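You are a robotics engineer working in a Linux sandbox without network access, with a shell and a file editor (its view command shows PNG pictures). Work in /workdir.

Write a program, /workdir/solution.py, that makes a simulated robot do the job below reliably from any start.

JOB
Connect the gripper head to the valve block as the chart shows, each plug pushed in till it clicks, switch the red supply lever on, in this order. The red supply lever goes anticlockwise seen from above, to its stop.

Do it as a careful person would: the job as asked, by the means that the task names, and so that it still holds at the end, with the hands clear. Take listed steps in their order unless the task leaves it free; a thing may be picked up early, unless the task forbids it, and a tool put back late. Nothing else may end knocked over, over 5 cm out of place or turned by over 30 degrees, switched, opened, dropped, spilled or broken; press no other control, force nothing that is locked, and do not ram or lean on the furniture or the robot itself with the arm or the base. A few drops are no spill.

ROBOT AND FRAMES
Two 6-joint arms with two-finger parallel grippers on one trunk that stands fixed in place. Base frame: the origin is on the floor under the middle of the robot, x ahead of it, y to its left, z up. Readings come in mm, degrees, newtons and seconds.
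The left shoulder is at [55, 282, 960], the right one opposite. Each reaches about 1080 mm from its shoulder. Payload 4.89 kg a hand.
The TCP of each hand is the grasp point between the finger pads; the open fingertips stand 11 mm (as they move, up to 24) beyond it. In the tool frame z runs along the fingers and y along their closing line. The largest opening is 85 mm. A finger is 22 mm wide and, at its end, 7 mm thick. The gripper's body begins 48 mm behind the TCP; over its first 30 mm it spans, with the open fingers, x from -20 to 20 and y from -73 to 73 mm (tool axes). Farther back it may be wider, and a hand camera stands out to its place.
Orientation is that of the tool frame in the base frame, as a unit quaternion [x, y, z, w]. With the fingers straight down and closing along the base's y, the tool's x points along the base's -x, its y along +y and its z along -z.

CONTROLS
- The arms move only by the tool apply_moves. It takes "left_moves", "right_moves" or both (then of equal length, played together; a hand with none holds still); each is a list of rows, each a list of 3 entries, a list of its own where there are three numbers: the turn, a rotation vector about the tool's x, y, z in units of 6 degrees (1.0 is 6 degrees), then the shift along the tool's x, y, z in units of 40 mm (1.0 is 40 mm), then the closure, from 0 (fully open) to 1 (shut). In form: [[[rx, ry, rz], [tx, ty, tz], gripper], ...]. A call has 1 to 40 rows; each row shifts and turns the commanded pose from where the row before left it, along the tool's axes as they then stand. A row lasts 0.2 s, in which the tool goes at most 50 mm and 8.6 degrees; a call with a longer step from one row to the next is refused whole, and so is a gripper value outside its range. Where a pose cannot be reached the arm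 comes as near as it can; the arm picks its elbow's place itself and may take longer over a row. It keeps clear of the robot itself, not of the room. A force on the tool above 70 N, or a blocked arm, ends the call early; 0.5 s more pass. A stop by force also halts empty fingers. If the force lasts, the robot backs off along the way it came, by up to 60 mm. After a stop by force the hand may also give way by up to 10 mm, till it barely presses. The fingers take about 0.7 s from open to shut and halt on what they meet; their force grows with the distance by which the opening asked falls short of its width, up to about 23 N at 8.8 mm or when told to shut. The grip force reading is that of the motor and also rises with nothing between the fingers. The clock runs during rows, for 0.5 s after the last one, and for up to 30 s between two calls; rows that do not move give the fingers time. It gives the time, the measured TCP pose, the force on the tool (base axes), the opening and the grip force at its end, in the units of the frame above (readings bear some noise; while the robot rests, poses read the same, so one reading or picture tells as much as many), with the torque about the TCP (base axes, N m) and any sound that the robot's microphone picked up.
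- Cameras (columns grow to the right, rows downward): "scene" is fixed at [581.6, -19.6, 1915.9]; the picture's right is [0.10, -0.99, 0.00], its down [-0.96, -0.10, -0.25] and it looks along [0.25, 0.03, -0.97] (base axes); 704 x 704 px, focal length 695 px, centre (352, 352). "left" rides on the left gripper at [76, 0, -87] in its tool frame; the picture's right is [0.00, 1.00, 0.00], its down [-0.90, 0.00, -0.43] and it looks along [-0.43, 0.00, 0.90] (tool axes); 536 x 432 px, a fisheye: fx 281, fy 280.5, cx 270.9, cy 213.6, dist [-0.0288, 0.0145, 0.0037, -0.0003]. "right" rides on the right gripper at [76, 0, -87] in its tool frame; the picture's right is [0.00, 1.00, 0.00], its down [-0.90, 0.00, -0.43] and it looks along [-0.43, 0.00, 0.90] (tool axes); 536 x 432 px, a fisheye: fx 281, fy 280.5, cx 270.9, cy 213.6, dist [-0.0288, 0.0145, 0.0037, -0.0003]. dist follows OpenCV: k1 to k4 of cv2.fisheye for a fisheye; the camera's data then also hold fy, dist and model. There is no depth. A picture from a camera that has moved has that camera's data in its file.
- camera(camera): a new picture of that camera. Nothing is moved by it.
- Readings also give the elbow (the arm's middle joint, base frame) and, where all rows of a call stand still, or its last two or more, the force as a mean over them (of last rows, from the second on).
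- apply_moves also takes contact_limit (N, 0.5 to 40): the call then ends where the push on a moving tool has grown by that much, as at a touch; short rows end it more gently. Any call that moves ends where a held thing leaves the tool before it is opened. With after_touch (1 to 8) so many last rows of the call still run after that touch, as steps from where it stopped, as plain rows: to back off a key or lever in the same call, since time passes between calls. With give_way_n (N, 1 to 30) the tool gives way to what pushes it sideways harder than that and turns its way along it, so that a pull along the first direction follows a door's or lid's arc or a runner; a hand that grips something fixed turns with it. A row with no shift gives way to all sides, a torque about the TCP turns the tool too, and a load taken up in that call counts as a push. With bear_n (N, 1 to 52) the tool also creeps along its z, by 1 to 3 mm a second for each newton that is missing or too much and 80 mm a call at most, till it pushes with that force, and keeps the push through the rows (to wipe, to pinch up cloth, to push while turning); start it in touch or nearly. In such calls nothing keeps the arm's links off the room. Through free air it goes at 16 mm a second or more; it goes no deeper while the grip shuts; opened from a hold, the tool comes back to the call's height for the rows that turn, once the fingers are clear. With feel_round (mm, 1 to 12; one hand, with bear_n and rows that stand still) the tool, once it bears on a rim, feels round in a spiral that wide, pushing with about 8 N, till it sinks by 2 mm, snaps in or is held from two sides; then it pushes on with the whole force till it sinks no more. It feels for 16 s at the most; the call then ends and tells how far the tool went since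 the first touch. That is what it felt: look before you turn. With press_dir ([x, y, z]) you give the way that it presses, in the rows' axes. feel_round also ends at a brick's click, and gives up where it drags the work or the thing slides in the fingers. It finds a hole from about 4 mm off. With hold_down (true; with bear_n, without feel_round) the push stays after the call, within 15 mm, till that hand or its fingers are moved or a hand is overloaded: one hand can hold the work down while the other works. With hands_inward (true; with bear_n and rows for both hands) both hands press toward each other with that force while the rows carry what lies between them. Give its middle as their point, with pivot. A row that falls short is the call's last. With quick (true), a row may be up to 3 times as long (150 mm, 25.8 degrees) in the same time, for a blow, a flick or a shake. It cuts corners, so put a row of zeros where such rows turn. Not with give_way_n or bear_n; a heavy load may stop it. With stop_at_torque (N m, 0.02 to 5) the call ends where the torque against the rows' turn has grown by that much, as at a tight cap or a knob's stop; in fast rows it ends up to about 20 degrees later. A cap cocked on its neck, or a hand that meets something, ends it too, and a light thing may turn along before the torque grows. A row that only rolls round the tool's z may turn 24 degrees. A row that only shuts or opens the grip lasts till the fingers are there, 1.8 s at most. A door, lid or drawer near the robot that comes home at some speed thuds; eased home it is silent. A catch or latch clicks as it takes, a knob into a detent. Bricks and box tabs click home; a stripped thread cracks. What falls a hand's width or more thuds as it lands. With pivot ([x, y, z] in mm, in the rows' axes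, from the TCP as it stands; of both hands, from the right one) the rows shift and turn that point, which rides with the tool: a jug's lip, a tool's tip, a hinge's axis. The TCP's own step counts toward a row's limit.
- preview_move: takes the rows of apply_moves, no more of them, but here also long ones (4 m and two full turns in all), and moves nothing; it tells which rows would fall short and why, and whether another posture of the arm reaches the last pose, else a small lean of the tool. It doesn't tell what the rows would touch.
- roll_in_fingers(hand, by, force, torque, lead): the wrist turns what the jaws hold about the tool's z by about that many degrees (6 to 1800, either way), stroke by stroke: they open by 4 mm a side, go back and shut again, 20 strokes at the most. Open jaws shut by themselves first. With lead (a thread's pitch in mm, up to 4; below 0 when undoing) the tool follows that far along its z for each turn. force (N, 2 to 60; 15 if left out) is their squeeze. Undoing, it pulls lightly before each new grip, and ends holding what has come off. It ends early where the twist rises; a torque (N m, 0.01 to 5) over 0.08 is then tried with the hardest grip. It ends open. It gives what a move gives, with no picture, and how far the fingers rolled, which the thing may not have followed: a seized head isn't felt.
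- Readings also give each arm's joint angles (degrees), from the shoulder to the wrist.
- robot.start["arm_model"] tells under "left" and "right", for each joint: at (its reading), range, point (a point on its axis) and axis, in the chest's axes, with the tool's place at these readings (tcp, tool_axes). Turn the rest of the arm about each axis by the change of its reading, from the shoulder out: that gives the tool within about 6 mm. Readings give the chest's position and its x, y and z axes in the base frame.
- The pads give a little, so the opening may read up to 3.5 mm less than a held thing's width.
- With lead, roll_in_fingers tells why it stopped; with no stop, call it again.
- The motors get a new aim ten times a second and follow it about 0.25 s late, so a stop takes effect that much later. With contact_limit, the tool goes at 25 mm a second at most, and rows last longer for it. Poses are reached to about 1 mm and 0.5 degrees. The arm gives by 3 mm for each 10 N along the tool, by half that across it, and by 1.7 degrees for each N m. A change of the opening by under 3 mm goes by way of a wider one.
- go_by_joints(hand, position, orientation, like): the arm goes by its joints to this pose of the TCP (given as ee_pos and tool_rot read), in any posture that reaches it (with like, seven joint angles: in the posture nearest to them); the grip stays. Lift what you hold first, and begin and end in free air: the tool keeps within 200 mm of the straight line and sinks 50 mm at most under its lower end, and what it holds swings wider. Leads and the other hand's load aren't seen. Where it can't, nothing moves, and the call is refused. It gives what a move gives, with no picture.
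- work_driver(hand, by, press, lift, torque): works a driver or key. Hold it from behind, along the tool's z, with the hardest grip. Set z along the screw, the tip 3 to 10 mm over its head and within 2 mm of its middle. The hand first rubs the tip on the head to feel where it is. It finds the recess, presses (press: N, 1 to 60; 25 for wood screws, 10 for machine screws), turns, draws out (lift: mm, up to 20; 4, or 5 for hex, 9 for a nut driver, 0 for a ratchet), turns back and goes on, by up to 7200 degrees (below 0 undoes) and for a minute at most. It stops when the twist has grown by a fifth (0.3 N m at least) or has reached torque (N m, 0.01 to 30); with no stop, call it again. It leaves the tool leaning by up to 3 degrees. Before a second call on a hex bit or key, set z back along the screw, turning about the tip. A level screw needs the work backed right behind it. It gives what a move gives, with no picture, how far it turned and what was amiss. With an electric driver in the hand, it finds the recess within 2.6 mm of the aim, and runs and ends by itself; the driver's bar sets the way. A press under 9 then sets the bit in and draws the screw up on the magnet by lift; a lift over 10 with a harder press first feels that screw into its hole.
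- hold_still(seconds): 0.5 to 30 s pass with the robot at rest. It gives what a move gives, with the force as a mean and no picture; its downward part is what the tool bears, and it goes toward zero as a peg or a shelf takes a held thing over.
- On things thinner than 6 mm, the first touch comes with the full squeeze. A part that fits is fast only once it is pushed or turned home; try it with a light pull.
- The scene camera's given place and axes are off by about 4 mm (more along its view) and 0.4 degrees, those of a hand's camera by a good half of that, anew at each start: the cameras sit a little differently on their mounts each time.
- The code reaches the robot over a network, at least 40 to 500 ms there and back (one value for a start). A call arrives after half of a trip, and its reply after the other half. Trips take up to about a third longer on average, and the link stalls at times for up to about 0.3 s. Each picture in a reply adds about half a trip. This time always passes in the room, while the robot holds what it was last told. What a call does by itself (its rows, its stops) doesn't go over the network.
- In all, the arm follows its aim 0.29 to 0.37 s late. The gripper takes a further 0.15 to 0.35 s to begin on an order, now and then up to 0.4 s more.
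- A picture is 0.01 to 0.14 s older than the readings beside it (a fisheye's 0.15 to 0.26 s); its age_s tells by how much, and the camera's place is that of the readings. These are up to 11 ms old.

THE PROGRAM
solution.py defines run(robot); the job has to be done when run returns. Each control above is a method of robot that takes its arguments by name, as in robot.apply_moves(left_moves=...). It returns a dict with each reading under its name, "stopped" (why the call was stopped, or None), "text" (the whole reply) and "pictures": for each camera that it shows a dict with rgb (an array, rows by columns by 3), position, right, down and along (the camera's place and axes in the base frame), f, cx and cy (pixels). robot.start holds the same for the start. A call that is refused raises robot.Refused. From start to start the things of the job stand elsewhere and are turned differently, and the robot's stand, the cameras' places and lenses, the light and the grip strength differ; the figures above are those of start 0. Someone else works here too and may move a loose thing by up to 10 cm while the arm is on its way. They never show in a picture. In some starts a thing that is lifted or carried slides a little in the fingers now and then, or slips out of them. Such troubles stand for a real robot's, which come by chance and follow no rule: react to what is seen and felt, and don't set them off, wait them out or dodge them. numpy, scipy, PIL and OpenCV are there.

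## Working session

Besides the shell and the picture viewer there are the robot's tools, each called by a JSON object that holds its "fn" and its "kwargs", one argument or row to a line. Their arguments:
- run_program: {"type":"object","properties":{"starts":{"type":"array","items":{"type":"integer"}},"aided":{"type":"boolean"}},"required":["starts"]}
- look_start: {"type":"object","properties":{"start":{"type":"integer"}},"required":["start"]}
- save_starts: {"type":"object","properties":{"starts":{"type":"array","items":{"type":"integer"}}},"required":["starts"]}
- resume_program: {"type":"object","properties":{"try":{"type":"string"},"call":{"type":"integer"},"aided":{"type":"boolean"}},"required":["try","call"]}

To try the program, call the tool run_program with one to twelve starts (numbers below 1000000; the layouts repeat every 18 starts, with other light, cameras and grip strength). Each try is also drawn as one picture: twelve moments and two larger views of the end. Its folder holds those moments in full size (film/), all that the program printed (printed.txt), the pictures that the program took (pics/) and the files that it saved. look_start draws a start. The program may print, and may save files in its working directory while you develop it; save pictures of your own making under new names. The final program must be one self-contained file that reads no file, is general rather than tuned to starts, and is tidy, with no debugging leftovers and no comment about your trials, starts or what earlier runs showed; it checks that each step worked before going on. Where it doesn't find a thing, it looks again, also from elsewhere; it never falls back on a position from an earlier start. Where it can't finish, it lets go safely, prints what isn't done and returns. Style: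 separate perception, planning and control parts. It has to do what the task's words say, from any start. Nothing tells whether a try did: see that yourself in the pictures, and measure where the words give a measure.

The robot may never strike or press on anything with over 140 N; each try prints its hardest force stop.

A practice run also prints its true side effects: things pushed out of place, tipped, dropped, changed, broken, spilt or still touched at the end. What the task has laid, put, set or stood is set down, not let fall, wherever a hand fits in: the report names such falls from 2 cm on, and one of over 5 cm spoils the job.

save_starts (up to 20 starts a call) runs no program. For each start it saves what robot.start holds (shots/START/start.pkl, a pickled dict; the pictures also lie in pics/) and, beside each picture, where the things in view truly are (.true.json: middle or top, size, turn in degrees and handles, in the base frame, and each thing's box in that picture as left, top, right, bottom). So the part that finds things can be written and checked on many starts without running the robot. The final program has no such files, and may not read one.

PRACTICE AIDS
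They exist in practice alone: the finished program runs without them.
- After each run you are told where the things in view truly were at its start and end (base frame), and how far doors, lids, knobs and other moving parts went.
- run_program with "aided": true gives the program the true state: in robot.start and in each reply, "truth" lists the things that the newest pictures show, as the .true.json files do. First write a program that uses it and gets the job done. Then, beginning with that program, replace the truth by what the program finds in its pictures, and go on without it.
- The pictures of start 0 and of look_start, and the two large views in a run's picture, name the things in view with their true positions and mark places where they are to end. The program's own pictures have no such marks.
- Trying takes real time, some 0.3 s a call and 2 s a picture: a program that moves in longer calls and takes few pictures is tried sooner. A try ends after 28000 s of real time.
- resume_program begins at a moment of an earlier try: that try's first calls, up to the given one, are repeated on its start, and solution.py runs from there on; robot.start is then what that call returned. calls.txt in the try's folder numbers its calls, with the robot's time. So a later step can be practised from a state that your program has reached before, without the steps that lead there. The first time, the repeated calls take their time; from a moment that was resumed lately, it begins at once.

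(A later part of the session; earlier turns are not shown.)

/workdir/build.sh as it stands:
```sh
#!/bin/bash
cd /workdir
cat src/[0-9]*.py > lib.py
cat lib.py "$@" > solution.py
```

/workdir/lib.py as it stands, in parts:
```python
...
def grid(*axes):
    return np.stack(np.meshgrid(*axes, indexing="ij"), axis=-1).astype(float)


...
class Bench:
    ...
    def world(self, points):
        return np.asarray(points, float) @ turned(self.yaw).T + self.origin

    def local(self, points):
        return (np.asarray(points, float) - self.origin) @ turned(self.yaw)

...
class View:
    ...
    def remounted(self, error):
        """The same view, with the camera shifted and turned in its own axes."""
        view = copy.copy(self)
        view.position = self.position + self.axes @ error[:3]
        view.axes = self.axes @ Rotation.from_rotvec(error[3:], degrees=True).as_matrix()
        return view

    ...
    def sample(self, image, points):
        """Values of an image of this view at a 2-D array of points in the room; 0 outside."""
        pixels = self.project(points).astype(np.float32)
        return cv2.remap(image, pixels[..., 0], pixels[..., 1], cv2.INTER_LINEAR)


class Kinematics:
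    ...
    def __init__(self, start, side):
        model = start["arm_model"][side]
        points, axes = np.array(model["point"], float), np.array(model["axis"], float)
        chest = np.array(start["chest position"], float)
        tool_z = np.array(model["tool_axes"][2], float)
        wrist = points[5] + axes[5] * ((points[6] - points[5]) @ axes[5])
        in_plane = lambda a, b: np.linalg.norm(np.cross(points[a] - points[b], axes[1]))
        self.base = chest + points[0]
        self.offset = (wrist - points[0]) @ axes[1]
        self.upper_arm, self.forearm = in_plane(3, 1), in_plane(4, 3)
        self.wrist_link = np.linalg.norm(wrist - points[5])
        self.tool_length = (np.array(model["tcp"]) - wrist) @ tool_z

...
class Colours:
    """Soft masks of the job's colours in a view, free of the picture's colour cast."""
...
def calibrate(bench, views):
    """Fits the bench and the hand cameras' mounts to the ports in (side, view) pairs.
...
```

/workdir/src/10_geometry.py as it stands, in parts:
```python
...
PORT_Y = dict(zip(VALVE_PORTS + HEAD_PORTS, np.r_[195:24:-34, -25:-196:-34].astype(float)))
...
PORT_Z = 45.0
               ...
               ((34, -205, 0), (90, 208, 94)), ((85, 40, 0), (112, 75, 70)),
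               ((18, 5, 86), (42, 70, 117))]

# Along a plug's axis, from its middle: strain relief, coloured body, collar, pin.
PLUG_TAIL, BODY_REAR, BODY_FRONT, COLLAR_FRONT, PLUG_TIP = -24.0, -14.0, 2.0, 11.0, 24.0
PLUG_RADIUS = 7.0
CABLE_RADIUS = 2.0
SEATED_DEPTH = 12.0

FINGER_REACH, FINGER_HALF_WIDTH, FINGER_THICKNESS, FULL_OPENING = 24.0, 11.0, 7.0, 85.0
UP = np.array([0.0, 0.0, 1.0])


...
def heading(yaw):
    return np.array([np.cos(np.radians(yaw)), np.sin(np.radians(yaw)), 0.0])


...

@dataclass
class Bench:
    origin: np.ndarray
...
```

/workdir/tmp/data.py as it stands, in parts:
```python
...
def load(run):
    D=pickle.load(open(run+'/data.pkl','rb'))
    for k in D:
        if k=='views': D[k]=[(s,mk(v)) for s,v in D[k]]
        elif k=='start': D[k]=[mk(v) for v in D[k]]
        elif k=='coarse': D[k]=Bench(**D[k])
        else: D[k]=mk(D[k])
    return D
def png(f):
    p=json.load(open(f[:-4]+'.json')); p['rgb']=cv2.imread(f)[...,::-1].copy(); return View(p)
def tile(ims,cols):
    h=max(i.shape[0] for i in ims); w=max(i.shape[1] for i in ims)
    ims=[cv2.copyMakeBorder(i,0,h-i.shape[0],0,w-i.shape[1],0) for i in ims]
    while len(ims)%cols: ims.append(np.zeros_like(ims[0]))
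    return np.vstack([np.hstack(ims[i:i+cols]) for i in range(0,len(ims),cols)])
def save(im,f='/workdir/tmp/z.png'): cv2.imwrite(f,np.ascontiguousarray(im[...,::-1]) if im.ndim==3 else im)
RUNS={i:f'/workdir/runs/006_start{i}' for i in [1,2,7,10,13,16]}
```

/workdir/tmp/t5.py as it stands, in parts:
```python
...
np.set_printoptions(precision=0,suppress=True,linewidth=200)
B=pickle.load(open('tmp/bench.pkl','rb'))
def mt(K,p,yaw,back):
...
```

```bash
cd /workdir && cat src/20_perception.py src/21_ports.py src/40_control.py
```

```text
# ======================================================================================
# Perception
# ======================================================================================

def ramp(values, low, high):
    return np.clip((values - low) / (high - low), 0.0, 1.0).astype(np.float32)


class Colours:
    """Soft masks of the job's colours in a view, free of the picture's colour cast."""

    TABLE_TINT = np.array([0.06, -0.11])

    def __init__(self, view):
        smooth = cv2.GaussianBlur(view.rgb.astype(np.float32), (0, 0), 0.6)
        log = np.log(smooth + 8.0)
        tint = np.stack([log[..., 0] - log[..., 1], log[..., 2] - log[..., 1]], axis=-1)
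        self.light = log.mean(axis=-1)
        table = self.TABLE_TINT
        for reach in (0.16, 0.08):
            near = np.linalg.norm(tint - table, axis=-1) < reach
            if near.sum() > 500:
                bright = near & (self.light >= np.percentile(self.light[near], 70))
                table = np.median(tint[bright], axis=0)
        red, blue = np.moveaxis(tint - table, -1, 0).astype(np.float32)
        self.blueness = blue - red
        self.greenness = -red - np.maximum(blue + 0.2, 0.0)
        self.red = ramp(red, 0.35, 0.55) * ramp(blue, -0.4, -0.25)
        self.yellow = ramp(-blue, 0.25, 0.45) * ramp(red, -0.05, 0.05)


def landmark_points():
    """Points on top of the fixture: yellow ones, red ones, and ones that are neither."""
    yellow = grid([9, 14, 20, 25, 30], np.linspace(-209, -11, 23), [BAR_Z]).reshape(-1, 3)
    red = grid([27, 30, 33], np.linspace(11, 63, 10), [115]).reshape(-1, 3)
    plain = np.vstack([grid([12, 20], np.linspace(80, 205, 12), [BAR_Z]).reshape(-1, 3),
                       grid([39], np.r_[-170:-49:10], [BAR_Z]).reshape(-1, 3),
                       grid([12, 20, 28], [-232, 10], [BAR_Z]).reshape(-1, 3),
                       grid([30], [-2, 2, 72, 76], [115]).reshape(-1, 3)])
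    return yellow, red, plain


def bench_score(sights, bench):
    """How well the yellow bar and the red lever fit the (view, yellow, red) sights."""
    bar, lever, plain = (bench.world(points)[None] for points in landmark_points())
    scores = [view.sample(yellow, bar).mean() + 0.6 * view.sample(red, lever).mean()
              - 0.6 * np.maximum(view.sample(yellow, plain[:, :-4]), 0).mean()
              - 0.2 * view.sample(red, plain[:, -4:]).mean() for view, yellow, red in sights]
    return float(np.mean(scores))


def find_bench(views):
    """Rough place of the two blocks, or None.  Views from several sides fix the height."""
    colours = [Colours(view) for view in views]

    def sights(blur):
        return [(view, cv2.GaussianBlur(c.yellow, (0, 0), blur), cv2.GaussianBlur(c.red, (0, 0), blur))
                for view, c in zip(views, colours)]

    def posed(x):
        return Bench(np.array(x[:3]), x[3])

    coarse, fine = sights(2.0), sights(0.8)
    guesses = []
    for view, c in zip(views, colours):
        count, _, stats, centres = cv2.connectedComponentsWithStats((c.red > 0.5).astype(np.uint8))
        blobs = [k for k in np.argsort(-stats[:, cv2.CC_STAT_AREA]) if k and stats[k, cv2.CC_STAT_AREA] > 25]
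        for k, z, yaw in itertools.product(blobs[:2], range(550, 951, 40), range(-80, 81, 5)):
            lever = view.at_height(centres[k], z + LEVER_PIVOT[2])
            x = np.r_[lever - turned(yaw) @ (LEVER_PIVOT - [0, 14, 0]), yaw]
            guesses.append((bench_score(coarse, posed(x)), tuple(x)))
    if not guesses:
        return None
    best = np.array(max(guesses)[1])
    along = (best[:3] - views[0].position) / np.linalg.norm(best[:3] - views[0].position)
    steps = np.array([[0, 0, 0, 0], [5, 0, 0, 0], [0, 5, 0, 0], [*(25 * along), 0], [0, 0, 0, 2]])
    for stage in (coarse, fine):
        fit = minimize(lambda x: -bench_score(stage, posed(x)), best, method="Nelder-Mead",
                       options={"initial_simplex": best + steps, "xatol": 0.3, "fatol": 1e-3})
        best = fit.x
    return posed(best) if -fit.fun > 0.6 else None


def face_patch(view, image, bench, name, half, step=0.25):
    """The image around a port as seen from straight ahead, with the points that it shows."""
    span = np.arange(-half, half + step / 2, step)
    points = bench.world(grid([0.0], PORT_Y[name] + span, PORT_Z + span)[0])
    return view.sample(image, points), points


def find_holes(view, colours, bench, search, names=PORT_Y):
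    """Pixels of the empty ports' holes, by port name."""
    holes = {}
    for name in names:
        sight = bench.local(view.position) - [0.0, PORT_Y[name], PORT_Z]
        if -sight[0] < 0.66 * np.linalg.norm(sight):
            continue
        air = PORT_KIND[name] == AIR
        reach = 7.0 if search < 5 else 10.0
        span = np.arange(-reach, reach + 0.1, 0.25)
        radius = np.hypot(*np.meshgrid(span, span))
        ring = cv2.GaussianBlur(((radius > (3.8 if air else 4.6)) & (radius < 8.5)).astype(np.float32), (0, 0), 4)
        patch, points = face_patch(view, colours.blueness if air else colours.greenness, bench, name, reach + search)
        if air or search >= 5:
            patch = np.maximum(patch, 0.0)
        match = cv2.matchTemplate(patch, ring, cv2.TM_CCOEFF_NORMED, mask=(radius <= reach).astype(np.float32))
        match = np.nan_to_num(match, nan=0.0, posinf=0.0, neginf=0.0)
        row, column = np.unravel_index(match.argmax(), match.shape)
        inside = 0 < row < len(match) - 1 and 0 < column < len(match) - 1
        if inside and match[row, column] > 0.7 and patch.max() > (0.35 if air else 0.1):
            holes[name] = view.project(points[row + len(span) // 2, column + len(span) // 2])
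    return holes


def calibrate(bench, views):
    """Fits the bench and the hand cameras' mounts to the ports in (side, view) pairs.

    Returns the bench and the mount error for each side, or None where too few ports agree.
    """
    colours = [Colours(view) for _, view in views]
    x = np.r_[bench.origin, bench.yaw, np.zeros(12)]

    def unpack(x):
        return Bench(x[:3], x[3]), {"left": x[4:10], "right": x[10:16]}

    def misses(x, holes):
        bench, mounts = unpack(x)
        return np.vstack([view.remounted(mounts[side]).project([bench.port(n) for n in found]) - list(found.values())
                          for (side, view), found in zip(views, holes) if found])

    prior = 0.25 / np.tile([1.5, 1.5, 2.0, 0.2, 0.2, 0.2], 2)
    for search, scale in ((15.0, 2.0), (6.0, 0.7), (2.5, 0.3)):
        bench, mounts = unpack(x)
        holes = [find_holes(view.remounted(mounts[side]), c, bench, search) for (side, view), c in zip(views, colours)]
        if sum(len(found) for found in holes) < 12:
            return None
        x = least_squares(lambda x: np.r_[misses(x, holes).ravel(), prior * x[4:]], x, loss="soft_l1", f_scale=scale).x
    errors = np.linalg.norm(misses(x, holes), axis=1)
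    print("calibration", len(errors), [len(h) for h in holes], np.percentile(errors, [50, 90]).round(2), x.round(2))  #DBG
    return unpack(x) if np.sum(errors < 1.0) >= 4 * len(views) else None


# ======================================================================================
# Control
# ======================================================================================

class Trouble(Exception):
    """A step did not go as planned."""


class Arm:
    """One arm.  Its aim is kept as a position with the yaw and tilt of tool_axes()."""

    ROW_SECONDS = 0.2
    ROW_TURN = 8.0

    def __init__(self, robot, side):
        self.robot, self.side = robot, side
        self.kinematics = Kinematics(robot.start, side)
        self.mount = np.zeros(6)
        self.closure = 0.0
        self.heard = ""
        self._read(robot.start)
        self.yaw = bearing(np.cross(self.axes[:, 1], UP))
        self.tilt = np.degrees(np.arcsin(self.axes[:, 2] @ heading(self.yaw)))
        self._adopt_reading()

    def _read(self, reply):
        self.position = np.array(reply[f"{self.side}_ee_pos"], float)
        self.axes = Rotation.from_quat(reply[f"{self.side}_tool_rot"]).as_matrix()
        self.force = np.array(reply[f"{self.side}_contact_force"], float)
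        self.torque = np.array(reply[f"{self.side}_wrist_torque"], float)
        self.width = float(reply[f"{self.side}_grip_width"])
        self.stopped = reply["stopped"]
        self.heard += " ".join(line for line in reply["text"].splitlines() if line.startswith("heard"))
        self.time = reply["time_s"]  #DBG

    def _adopt_reading(self):
        self.aim, self.aim_axes = self.position.copy(), self.axes.copy()

    def _send(self, rows, **options):
        self._read(self.robot.apply_moves(**{f"{self.side}_moves": rows}, **options))

    def _still(self):
        return [[0.0, 0.0, 0.0], [0.0, 0.0, 0.0], self.closure]

    def follow(self, waypoints, speed=220.0, settle=0, **options):
        """Goes through (position, yaw, tilt) waypoints; False where the move ended early."""
        rows, poses = [], []
        position, axes = self.aim, self.aim_axes
        last = np.r_[self.aim, self.yaw, self.tilt]
        for waypoint in waypoints:
            goal = np.hstack(waypoint)
            count = max(np.linalg.norm(goal[:3] - last[:3]) / (speed * self.ROW_SECONDS),
                        np.linalg.norm(goal[3:] - last[3:]) / (self.ROW_TURN - 1.0), 1.0)
            for pose in np.linspace(last, goal, int(np.ceil(count)) + 1)[1:]:
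                new_axes = tool_axes(*pose[3:])
                turn = Rotation.from_matrix(axes.T @ new_axes).as_rotvec(degrees=True)
                turn *= min(1.0, self.ROW_TURN / (np.linalg.norm(turn) + 1e-9))
                rows.append([(turn / 6.0).tolist(), (axes.T @ (pose[:3] - position) / 40.0).tolist(), self.closure])
                position, axes = pose[:3], axes @ Rotation.from_rotvec(turn, degrees=True).as_matrix()
                poses.append((pose, axes))
            last = goal
        rows += [self._still()] * settle
        poses += poses[-1:] * settle
        for first in range(0, len(rows), 40):
            self._send(rows[first:first + 40], **options)
            pose, self.aim_axes = poses[first:first + 40][-1]
            self.aim, (self.yaw, self.tilt) = pose[:3], pose[3:]
            if self.stopped or np.linalg.norm(self.position - self.aim) > 15.0:
                print("   ended early:", self.stopped, self.position, self.aim)  #DBG
                self._adopt_reading()
                self.yaw += wrap(bearing(np.cross(self.axes[:, 1], UP)) - self.yaw)
                self.tilt = np.degrees(np.arcsin(self.axes[:, 2] @ heading(self.yaw)))
                return False
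        return True

    def shift(self, step, **options):
        return self.follow([(self.aim + step, self.yaw, self.tilt)], **options)

    def trim(self, goal, tolerance=0.6):
        """Takes out what the measured position still misses of the goal."""
        for _ in range(3):
            if np.linalg.norm(goal - self.position) < tolerance:
                break
            self.shift(goal - self.position, settle=1)

    def open_to(self, width):
        self.closure = float(np.clip(1.0 - width / FULL_OPENING, 0.0, 1.0))
        self._send([self._still()])

    def look(self):
        return View(self.robot.camera(camera=self.side)["pictures"][self.side]).remounted(self.mount)
```

```bash
cd /workdir && cat tmp/data.py tmp/sheet.py tmp/e1.py tmp/e2.py
```

```text
import sys; sys.path.insert(0,'/workdir')
from lib import *
import pickle,json,time,glob
np.set_printoptions(precision=2,suppress=True,linewidth=200)
def mk(d):
    v=View.__new__(View); v.__dict__.update(d); return v
def load(run):
    D=pickle.load(open(run+'/data.pkl','rb'))
    for k in D:
        if k=='views': D[k]=[(s,mk(v)) for s,v in D[k]]
        elif k=='start': D[k]=[mk(v) for v in D[k]]
        elif k=='coarse': D[k]=Bench(**D[k])
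        else: D[k]=mk(D[k])
    return D
def png(f):
    p=json.load(open(f[:-4]+'.json')); p['rgb']=cv2.imread(f)[...,::-1].copy(); return View(p)
def tile(ims,cols):
    h=max(i.shape[0] for i in ims); w=max(i.shape[1] for i in ims)
    ims=[cv2.copyMakeBorder(i,0,h-i.shape[0],0,w-i.shape[1],0) for i in ims]
    while len(ims)%cols: ims.append(np.zeros_like(ims[0]))
    return np.vstack([np.hstack(ims[i:i+cols]) for i in range(0,len(ims),cols)])
def save(im,f='/workdir/tmp/z.png'): cv2.imwrite(f,np.ascontiguousarray(im[...,::-1]) if im.ndim==3 else im)
RUNS={i:f'/workdir/runs/006_start{i}' for i in [1,2,7,10,13,16]}
import sys,cv2,numpy as np
def sheet(files,out,cols=3,scale=1.0,rot=True):
    ims=[]
    for f in files:
        im=cv2.imread(f)
        if rot and 'scene' not in f and im.shape[0]==432: im=im[::-1,::-1].copy()
        im=cv2.resize(im,None,fx=scale,fy=scale,interpolation=cv2.INTER_CUBIC if scale>1 else cv2.INTER_AREA)
        cv2.putText(im,f.split('/')[-1][:-4],(5,18),0,.6,(0,255,255),2); ims.append(im)
    h=max(i.shape[0] for i in ims); w=max(i.shape[1] for i in ims)
    ims=[cv2.copyMakeBorder(i,0,h-i.shape[0],0,w-i.shape[1],0) for i in ims]
    while len(ims)%cols: ims.append(np.zeros_like(ims[0]))
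    cv2.imwrite(out,np.vstack([np.hstack(ims[i:i+cols]) for i in range(0,len(ims),cols)]))
if __name__=='__main__':
    sheet(sys.argv[3:],'/workdir/tmp/s.png',int(sys.argv[1]),float(sys.argv[2]))

np.set_printoptions(precision=1,suppress=True,linewidth=200)
def run(robot):
    arms={s:Arm(robot,s) for s in ('left','right')}
    V=[View(robot.start['pictures'][c]) for c in ['scene','left','right']]
    b=find_bench(V); print(b)
    views=[]
    for s,a in arms.items():
        sg=1 if s=='left' else -1
        for p,yaw,tilt in [((-140,120,190),0,20),((-80,110,125),0,32),((-70,130,110),-28,15),((-75,40,110),25,30),((-45,80,85),0,10)]:
            w=(b.world(np.array(p)*[1,sg,1]),b.yaw+sg*yaw,tilt); print(a.kinematics.posture(*w))
            a.follow([w],settle=1); views.append((s,a.look()))
        a.follow([(a.aim+[-50,0,150],a.yaw,a.tilt),([420,330*sg,1150],0,0)])
    b,m=calibrate(b,views)
    for s,a in arms.items(): a.mount=m[s]
    scene=lambda: robot.camera(camera='scene')
    R=arms['right']
    c=np.array([934,-333,737.]); yaw=28; tilt=10
    tcp=c-heading(yaw)*7+[0,0,20]
    R.closure=.65
    R.follow([(b.world([0,-320,280]),0,0)],settle=1); R.look()
    R.follow([(tcp+[0,0,70],yaw,tilt)],settle=1); R.look()
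    R.follow([(tcp,yaw,tilt)],speed=60,settle=1); R.trim(tcp); R.open_to(0); print(R.width); R.look()
    F=b.world([20,-320,0])
    R.follow([(tcp+[0,0,100],yaw,tilt),(F+[0,0,300],0,20)],speed=150); scene(); print(R.force)
    R.follow([(F+[0,0,450],0,25)],speed=120); scene(); print(R.force,R.kinematics.posture(R.aim,R.yaw,R.tilt))
    R.follow([(F+[0,0,520],0,30)],speed=120); scene(); R.look(); print(R.force,R.kinematics.posture(R.aim,R.yaw,R.tilt))
    L=arms['left']
    L.follow([([600,-20,900],-50,45)],settle=1); L.look()
    Q=b.world([-70,-60,0])
    R.follow([(Q+[0,0,520],0,20)],speed=100); L.look(); L.look()
    R.follow([(Q+[-20,0,470],0,20)],speed=80); L.look()
    R.follow([(Q+[-70,0,420],0,20)],speed=80); L.look()
    R.follow([(Q+[-130,-30,330],0,10)],speed=100); L.look()
    R.follow([(Q+[-130,-90,200],0,10),(b.world([-70,-127,100]),0,10)],speed=100); L.look(); scene(); R.look()
    R.follow([(b.world([-70,-127,30]),0,10)],speed=100); R.open_to(30)

np.set_printoptions(precision=2,suppress=True,linewidth=200)
def run(robot):
    import pickle
    arms={s:Arm(robot,s) for s in ('left','right')}
    V=[View(robot.start['pictures'][c]) for c in ['scene','left','right']]
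    b=find_bench(V); print(b)
    views=[]; D={}
    for s,a in arms.items():
        sg=1 if s=='left' else -1
        w=(b.world([0,290*sg,290]),b.yaw,0); print(a.kinematics.posture(*w))
        for t in range(0,45,5):
            if a.kinematics.reaches(w[0],w[1],t): break
        a.follow([(w[0],w[1],t)],settle=1); D['side_'+s]=a.look()
        w=(b.world([-70,60*sg,250]),b.yaw,0); print(a.kinematics.posture(*w))
        a.follow([w],settle=1); D['front_'+s]=a.look()
        for p,yaw,tilt in [((-100,110,140),0,32),((-70,130,110),-28,15),((-75,40,110),25,30),((-45,80,85),0,10)]:
            w=(b.world(np.array(p)*[1,sg,1]),b.yaw+sg*yaw,tilt); print(a.kinematics.posture(*w))
            a.follow([w],settle=1); views.append((s,a.look()))
        if s=='right':
            a.follow([(a.aim+[0,0,120],a.yaw,a.tilt),(b.world([20,0,320]),b.yaw,55)],settle=1); D['chart']=a.look()
        a.follow([(a.aim+[-50,0,100],a.yaw,a.tilt),([400,330*sg,1150],0,0)])
    D['scene']=View(robot.camera(camera='scene')['pictures']['scene'])
    r=calibrate(b,views); print(r)
    D['views']=views; D['coarse']=vars(b); D['start']=V
    conv=lambda x: vars(x) if isinstance(x,View) else [conv(y) for y in x] if isinstance(x,(list,tuple)) else x
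    pickle.dump({k:conv(v) for k,v in D.items()},open('data.pkl','wb'))
```

View /workdir/start0/pics/000_scene.png

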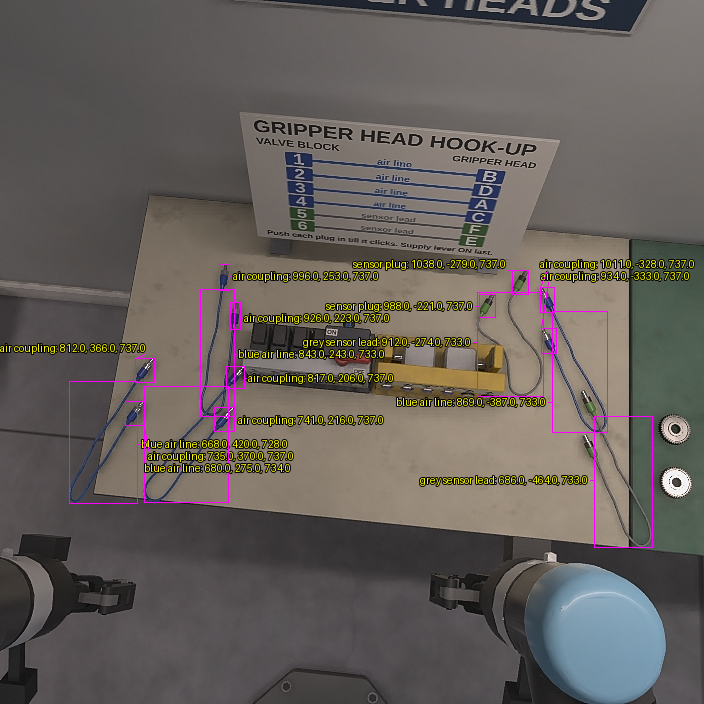

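```bash
cd /workdir && cat > tmp/t6.py <<'E'
from data import *
def top(view,b,z=7,res=1.0,u=(-260,340),v=(-480,480)):
    P=grid(np.arange(u[1],u[0],-res),np.arange(v[1],v[0],-res),[z])[:,:,0]
    return view.sample(view.rgb,b.world(P))
ims=[]
for i in [1,16]:
    D=load(RUNS[i]); r=calibrate(D['coarse'],D['views']); b,m=r
    for s in ['left','right']:
        v=D['side_'+s].remounted(m[s])
        ims.append(top(v,b,res=1.0,v=(0,520) if s=='left' else (-520,0),u=(-240,300)))
save(tile(ims,2))
E
cd tmp && python t6.py; cat ../shots/1/pics/*scene.true.json | head -c 1500; ls ../shots/1/ ../shots/1/pics; ls ../runs/006_start1
```

```text
calibration 50 [9, 5, 9, 5, 7, 4, 8, 3] [0.28 0.52] [ 862.75 -130.11  730.21    0.14    1.03    0.02   -2.68   -0.43   -0.13   -0.18    2.05   -0.03    8.85   -0.18   -0.03   -0.04]
calibration 48 [7, 5, 8, 4, 8, 4, 9, 3] [0.22 0.57] [736.97 -82.9  729.5   45.11  -0.96  -1.57   4.79  -0.47  -0.37  -0.06   0.25   1.06  -2.51  -0.16   0.24  -0.29]
{"time_s": 0.0, "things": [{"name": "blue air line", "centre": [806.0, 286.0, 733.0], "corners": [[719.0, 312.0, 732.0], [714.0, 285.0, 732.0], [938.0, 279.0, 737.0], [938.0, 279.0, 737.0]], "top_z": 737.0, "box": [146, 260, 229, 357]}, {"name": "air coupling", "centre": [960.0, 275.0, 737.0], "size": [14.0, 14.0, 48.0], "yaw": -99.0, "tilt": 90, "foot_top_z": [730.0, 744.0], "box": [227, 242, 246, 262]}, {"name": "air coupling", "centre": [886.0, 255.0, 737.0], "size": [14.0, 14.0, 48.0], "yaw": -99.0, "tilt": 90, "foot_top_z": [730.0, 744.0], "box": [214, 278, 234, 298]}, {"name": "blue air line", "centre": [940.0, 140.0, 733.0], "corners": [[1047.0, 209.0, 737.0], [853.0, 118.0, 732.0], [862.0, 92.0, 732.0], [1047.0, 209.0, 737.0]], "top_z": 737.0, "box": [274, 232, 313, 345]}, {"name": "air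 coupling", "centre": [1065.0, 222.0, 737.0], "size": [14.0, 14.0, 48.0], "yaw": -53.0, "tilt": 90, "foot_top_z": [730.0, 744.0], "box": [287, 210, 295, 233]}, {"name": "air coupling", "centre": [1028.0, 155.0, 737.0], "size": [14.0, 14.0, 48.0], "yaw": -53.0, "tilt": 90, "foot_top_z": [730.0, 744.0], "box": [306, 241, 315, 265]}, {"name": "blue air line", "centre": [680.0, 116.0, 732.0], "corners": [[588.0, 137.0, 729.0], [587.0, 113.0, 729.0], [811.0, 112.0, 737.0], [811.0, 112.0, 737.0]], "top_z": 737.0, "box": [184, 359, 267, 465]}, {"name": "air coupling", "centre": [833.0, 109.0, 737.0], "size": [14.0, 14.0, 48.0], "yaw": -97.0, "tilt": 90, "foot_top_z": [730.0, 744.0], "box": [26../shots/1/:
pics
start.pkl

../shots/1/pics:
000_left.json
000_left.png
000_left.true.json
000_right.json
000_right.png
000_right.true.json
000_scene.json
000_scene.png
000_scene.true.json
calls.txt
data.pkl
film
film.png
pics
printed.txt
solution.py
```

View /workdir/tmp/z.png

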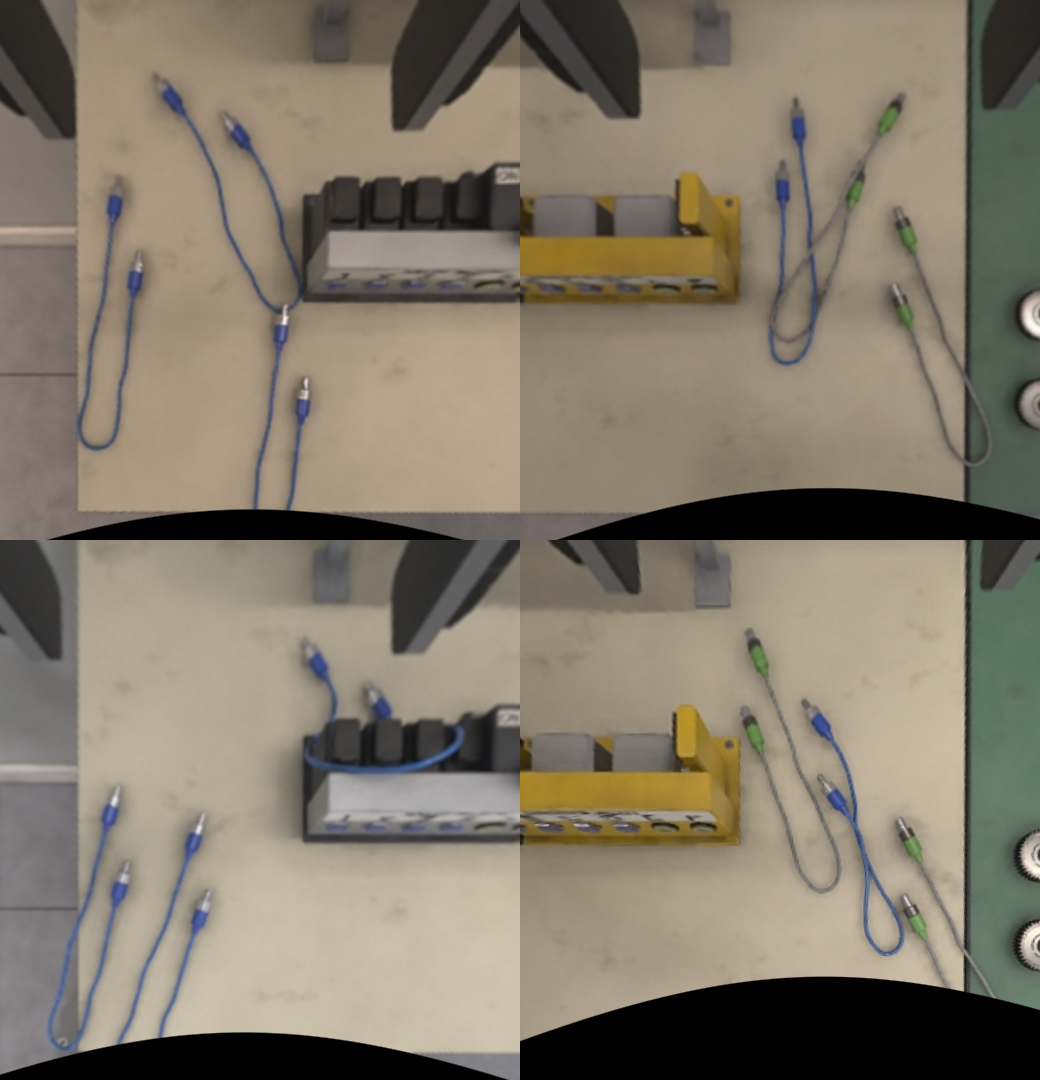

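```bash
cd /workdir/tmp && cat > t6.py <<'E'
from data import *
def top(view,b,z=7,res=1.0,u=(-260,340),v=(-480,480)):
    P=grid(np.arange(u[1],u[0],-res),np.arange(v[1],v[0],-res),[z])[:,:,0]
    return view.sample(view.rgb,b.world(P))
B=pickle.load(open('bench.pkl','rb'))
ims=[]
for i in range(18):
    v=png(f'../shots/{i}/pics/000_scene.png')
    o,y=B[i]; o=np.array(o); 
    b=Bench(np.r_[o[:2],730],y)
    im=top(v,b,res=2.0,u=(-330,300),v=(-520,520)).copy(); cv2.putText(im,str(i),(5,20),0,.7,(255,255,0),2); ims.append(im)
save(tile(ims,3))
st=pickle.load(open('../shots/0/start.pkl','rb')); print(st['arm_model']['left']['range'], st['arm_model']['left']['at'])
E
python t6.py; ls ../runs/005_start0/pics/*.png | xargs -n1 basename | tr '\n' ' '
```

```text
[[-170.0, 170.0], [-95.0, 112.0], [0.0, 0.0], [2.0, 164.0], [-66.0, 273.0], [-170.0, 170.0], [-175.0, 175.0]] [2.27, -7.35, 0.0, 98.18, 90.83, 90.0, 2.27]
000_left.png 000_right.png 000_scene.png 002_left.png 005_left.png 007_left.png 010_left.png 012_left.png 016_right.png 019_right.png 021_right.png 024_right.png 026_right.png 031_right.png 033_right.png 037_right.png 040_scene.png 042_scene.png 044_scene.png 045_right.png 047_left.png 050_left.png 051_left.png 054_left.png 056_left.png 059_left.png 061_left.png 063_scene.png 064_right.png 
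```

View /workdir/tmp/z.png

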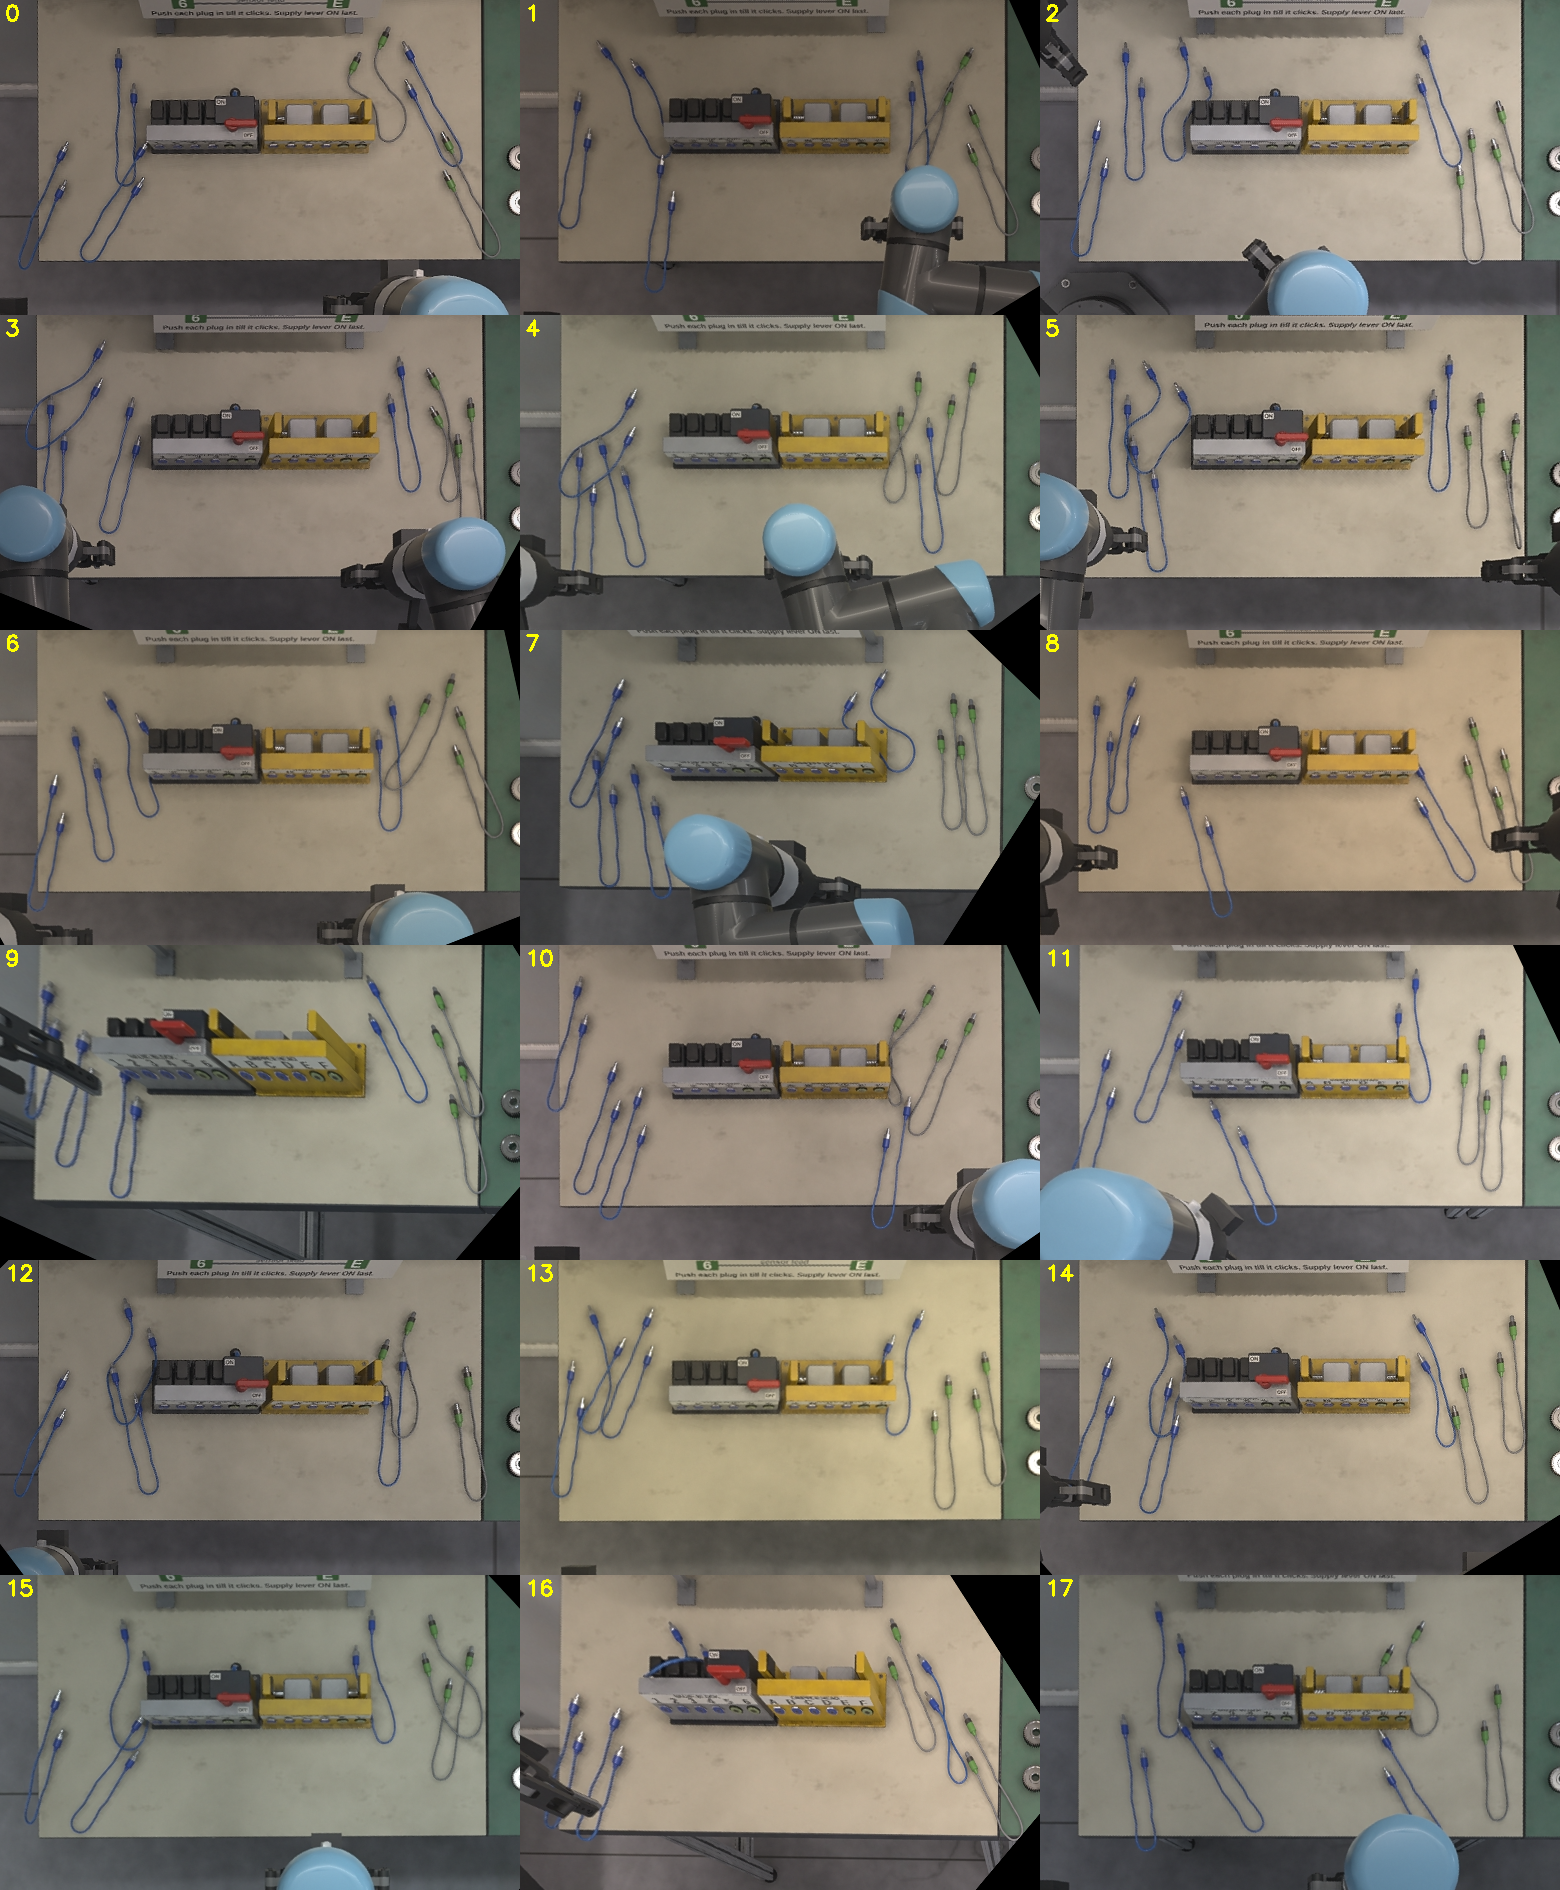

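```bash
cd /workdir/tmp && cat > t7.py <<'E'
from data import *
R='../runs/005_start0/pics/'
ims=[png(R+f).rgb[::-1,::-1] for f in ['033_right.png','037_right.png','064_right.png']]
ims+=[load(RUNS[i])['chart'].rgb[::-1,::-1] for i in (1,7,16)]
save(tile([np.ascontiguousarray(i) for i in ims],3))
E
python t7.py
```

```text
(no output)
```

View /workdir/tmp/z.png

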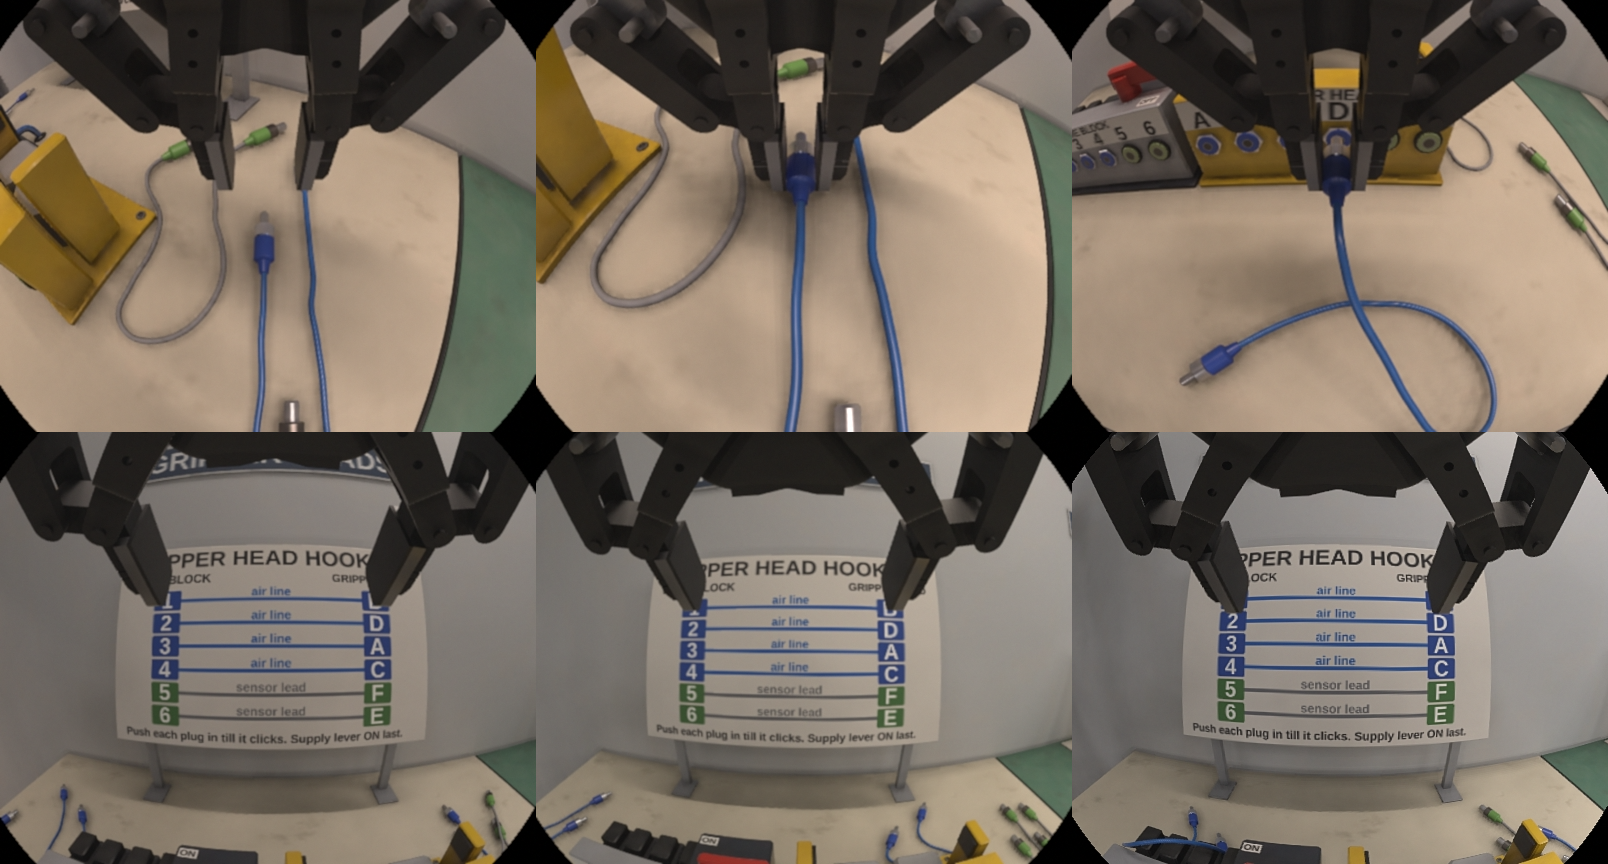

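```bash
cd /workdir/tmp && cat > t8.py <<'E'
from data import *
ims=[]
for i in [1,2,16]:
    D=load(RUNS[i]); b,m=calibrate(D['coarse'],D['views'])
    for v in (D['chart'].remounted(m['right']),D['scene']):
        z,y=np.meshgrid(np.arange(440,60,-1.),np.arange(260,-260,-1.),indexing='ij')
        P=np.stack([262+0*z,y,z],-1)
        ims.append(v.sample(v.rgb,b.world(P)))
    print(b.local(D['scene'].position))
save(cv2.resize(tile(ims,2),None,fx=.8,fy=.8))
E
python t8.py
```

```text
calibration 50 [9, 5, 9, 5, 7, 4, 8, 3] [0.28 0.52] [ 862.75 -130.11  730.21    0.14    1.03    0.02   -2.68   -0.43   -0.13   -0.18    2.05   -0.03    8.85   -0.18   -0.03   -0.04]
[-399.24 -157.1  1537.89]
calibration 46 [5, 5, 9, 4, 7, 4, 9, 3] [0.16 0.3 ] [737.58 -82.37 729.88  44.89   1.33  -0.15   1.3   -0.24  -0.    -0.04   0.54  -0.51   1.18   0.08   0.09   0.29]
[-242.12  112.44 1161.42]
calibration 48 [7, 5, 8, 4, 8, 4, 9, 3] [0.22 0.57] [736.97 -82.9  729.5   45.11  -0.96  -1.57   4.79  -0.47  -0.37  -0.06   0.25   1.06  -2.51  -0.16   0.24  -0.29]
[-525.91 -490.14  922.2 ]
```

View /workdir/tmp/z.png

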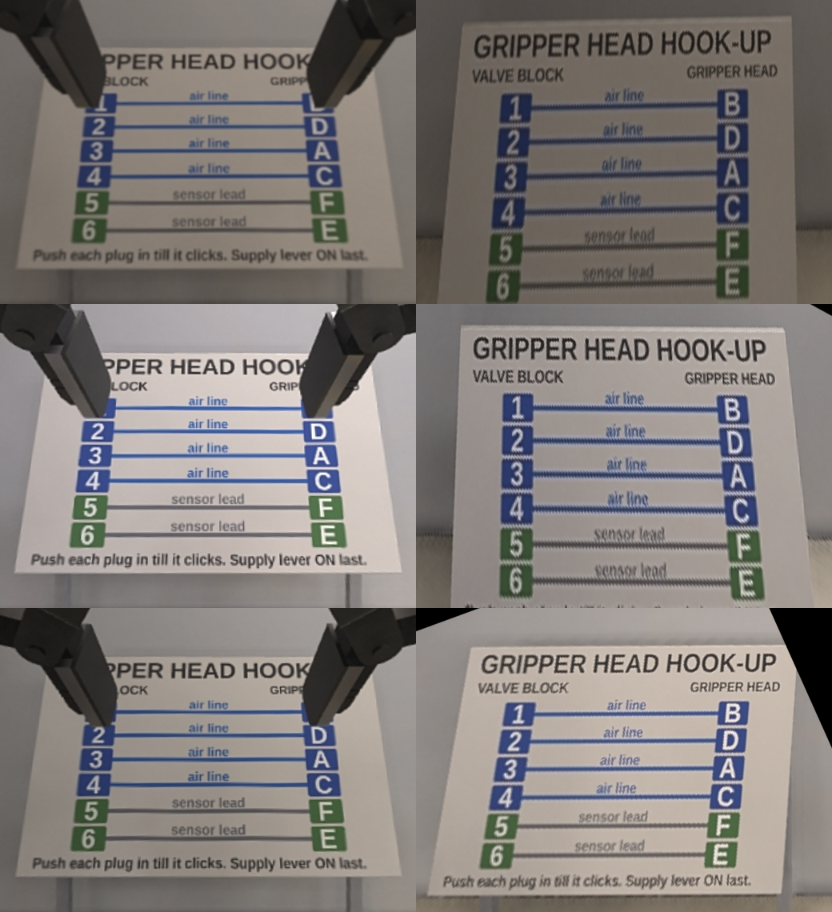

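```bash
cd /workdir && python - <<'E'
import re
s=open('src/10_geometry.py').read()
s=s.replace('''               ((18, 5, 86), (42, 70, 117))]
''','''               ((18, 5, 86), (42, 70, 117))]
CHART_BOXES = [((212, -228, 115), (300, 228, 400)), ((228, 170, 0), (280, 215, 120)),
               ((228, -215, 0), (280, -170, 120))]
WALL_BOX = ((340, -1500, -500), (500, 1500, 1500))
TABLE_LOW, TABLE_HIGH = np.array([-216.0, -447.0]), np.array([336.0, 440.0])
CHART_FOOT, CHART_LEAN = np.array([215.0, 0.0, 120.0]), 14.0
''')
s=s.replace('''SEATED_DEPTH = 12.0
''','''SEATED_DEPTH = 12.0
LEAD_LENGTH = 410.0
''')
s=s.replace('''UP = np.array([0.0, 0.0, 1.0])
''','''CAMERA_IN_TOOL = np.array([76.0, 0.0, -87.0])
CAMERA_AXES_IN_TOOL = np.array([[0.0, -0.903, -0.43], [1.0, 0.0, 0.0], [0.0, -0.43, 0.903]])
UP = np.array([0.0, 0.0, 1.0])
''')
s=s.replace('''@dataclass
class Bench:''','''def hidden_by(boxes, eye, points):
    """Whether the line from the eye to each point passes through one of the boxes."""
    hidden = np.zeros(points.shape[:-1], bool)
    inverse = 1.0 / (points - eye + 1e-9)
    for low, high in boxes:
        a, b = (np.array(low) - eye) * inverse, (np.array(high) - eye) * inverse
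        enter, leave = np.minimum(a, b).max(axis=-1), np.maximum(a, b).min(axis=-1)
        hidden |= (enter < leave) & (enter < 1.0) & (leave > 0.0)
    return hidden


def edge_distance(points):
    """How far bench points lie inside the table's edge."""
    return np.minimum(points[..., :2] - TABLE_LOW, TABLE_HIGH - points[..., :2]).min(axis=-1)


def seated_boxes(names):
    return [((-SEATED_DEPTH + PLUG_TAIL, PORT_Y[n] - 9, PORT_Z - 9), (0, PORT_Y[n] + 9, PORT_Z + 9)) for n in names]


@dataclass
class Bench:''')
open('src/10_geometry.py','w').write(s)
E
cat > tmp/t9.py <<'E'
from data import *
import io,contextlib
C={}
for i in [1,2,10,13,16]:
    D=load(RUNS[i])
    with contextlib.redirect_stdout(io.StringIO()): b,m=calibrate(D['coarse'],D['views'])
    T=[t for f in glob.glob(f'../shots/{i}/pics/*.true.json') for t in json.load(open(f))['things'] if 'yaw' in t]
    for s in ['left','right']:
        v=D['side_'+s].remounted(m[s]); c=Colours(v)
        log=np.log(cv2.GaussianBlur(v.rgb.astype(np.float32),(0,0),.6)+8)
        for t in T:
            p=np.array(t['centre']); 
            if b.local(p)[1]*(1 if s=='left' else -1)<150: continue
            h=heading(t['yaw']+90); h*=np.sign(h@heading(b.yaw))
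            P=np.array([[p+h*k for k in (-60,-40,-19,-6,7,17,34)]])
            L=v.sample(log,P)[0]; bg=np.median(v.sample(log,p+grid(np.arange(-40,41,8),np.arange(-40,41,8),[0])[:,:,0]).reshape(-1,3),0)
            C.setdefault(t['name'],[]).append(L-bg)
for k,a in C.items():
    a=np.array(a); f=np.stack([a[...,0]-a[...,1],a[...,2]-a[...,1],a.mean(-1)],-1)
    print(k,len(a)); print(np.hstack([np.percentile(f,q,0) for q in (10,50,90)]))
E
./build.sh; cd tmp; python t9.py
```

```text
air coupling 117
[[-0.22  0.01 -0.46 -0.12  0.26 -0.33 -0.01  0.36 -0.05]
 [-0.24  0.23 -0.47 -0.15  0.3  -0.35 -0.1   0.36 -0.27]
 [-0.24  0.48 -0.62 -0.19  0.55 -0.47 -0.14  0.62 -0.38]
 [-0.33  0.5  -0.6  -0.25  0.64 -0.48 -0.15  0.72 -0.25]
 [-0.13  0.09 -0.4  -0.06  0.15 -0.06 -0.04  0.39  0.3 ]
 [-0.04  0.06 -0.43 -0.03  0.08 -0.16 -0.02  0.1   0.13]
 [-0.   -0.02 -0.01  0.   -0.01  0.03  0.01 -0.    0.08]]
sensor plug 30
[[-0.03 -0.01 -0.36 -0.02  0.06 -0.22 -0.    0.08 -0.14]
 [-0.03  0.06 -0.29 -0.02  0.07 -0.25 -0.02  0.08 -0.22]
 [-0.31 -0.34 -0.42 -0.29 -0.3  -0.3  -0.22 -0.2  -0.27]
 [-0.36 -0.42 -0.42 -0.34 -0.38 -0.36 -0.28 -0.28 -0.25]
 [-0.2  -0.18 -0.63 -0.06 -0.01 -0.59 -0.    0.06 -0.2 ]
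 [-0.04  0.08 -0.49 -0.03  0.09 -0.23 -0.02  0.11  0.08]
 [-0.01 -0.01 -0.12 -0.   -0.    0.02  0.    0.    0.08]]
```

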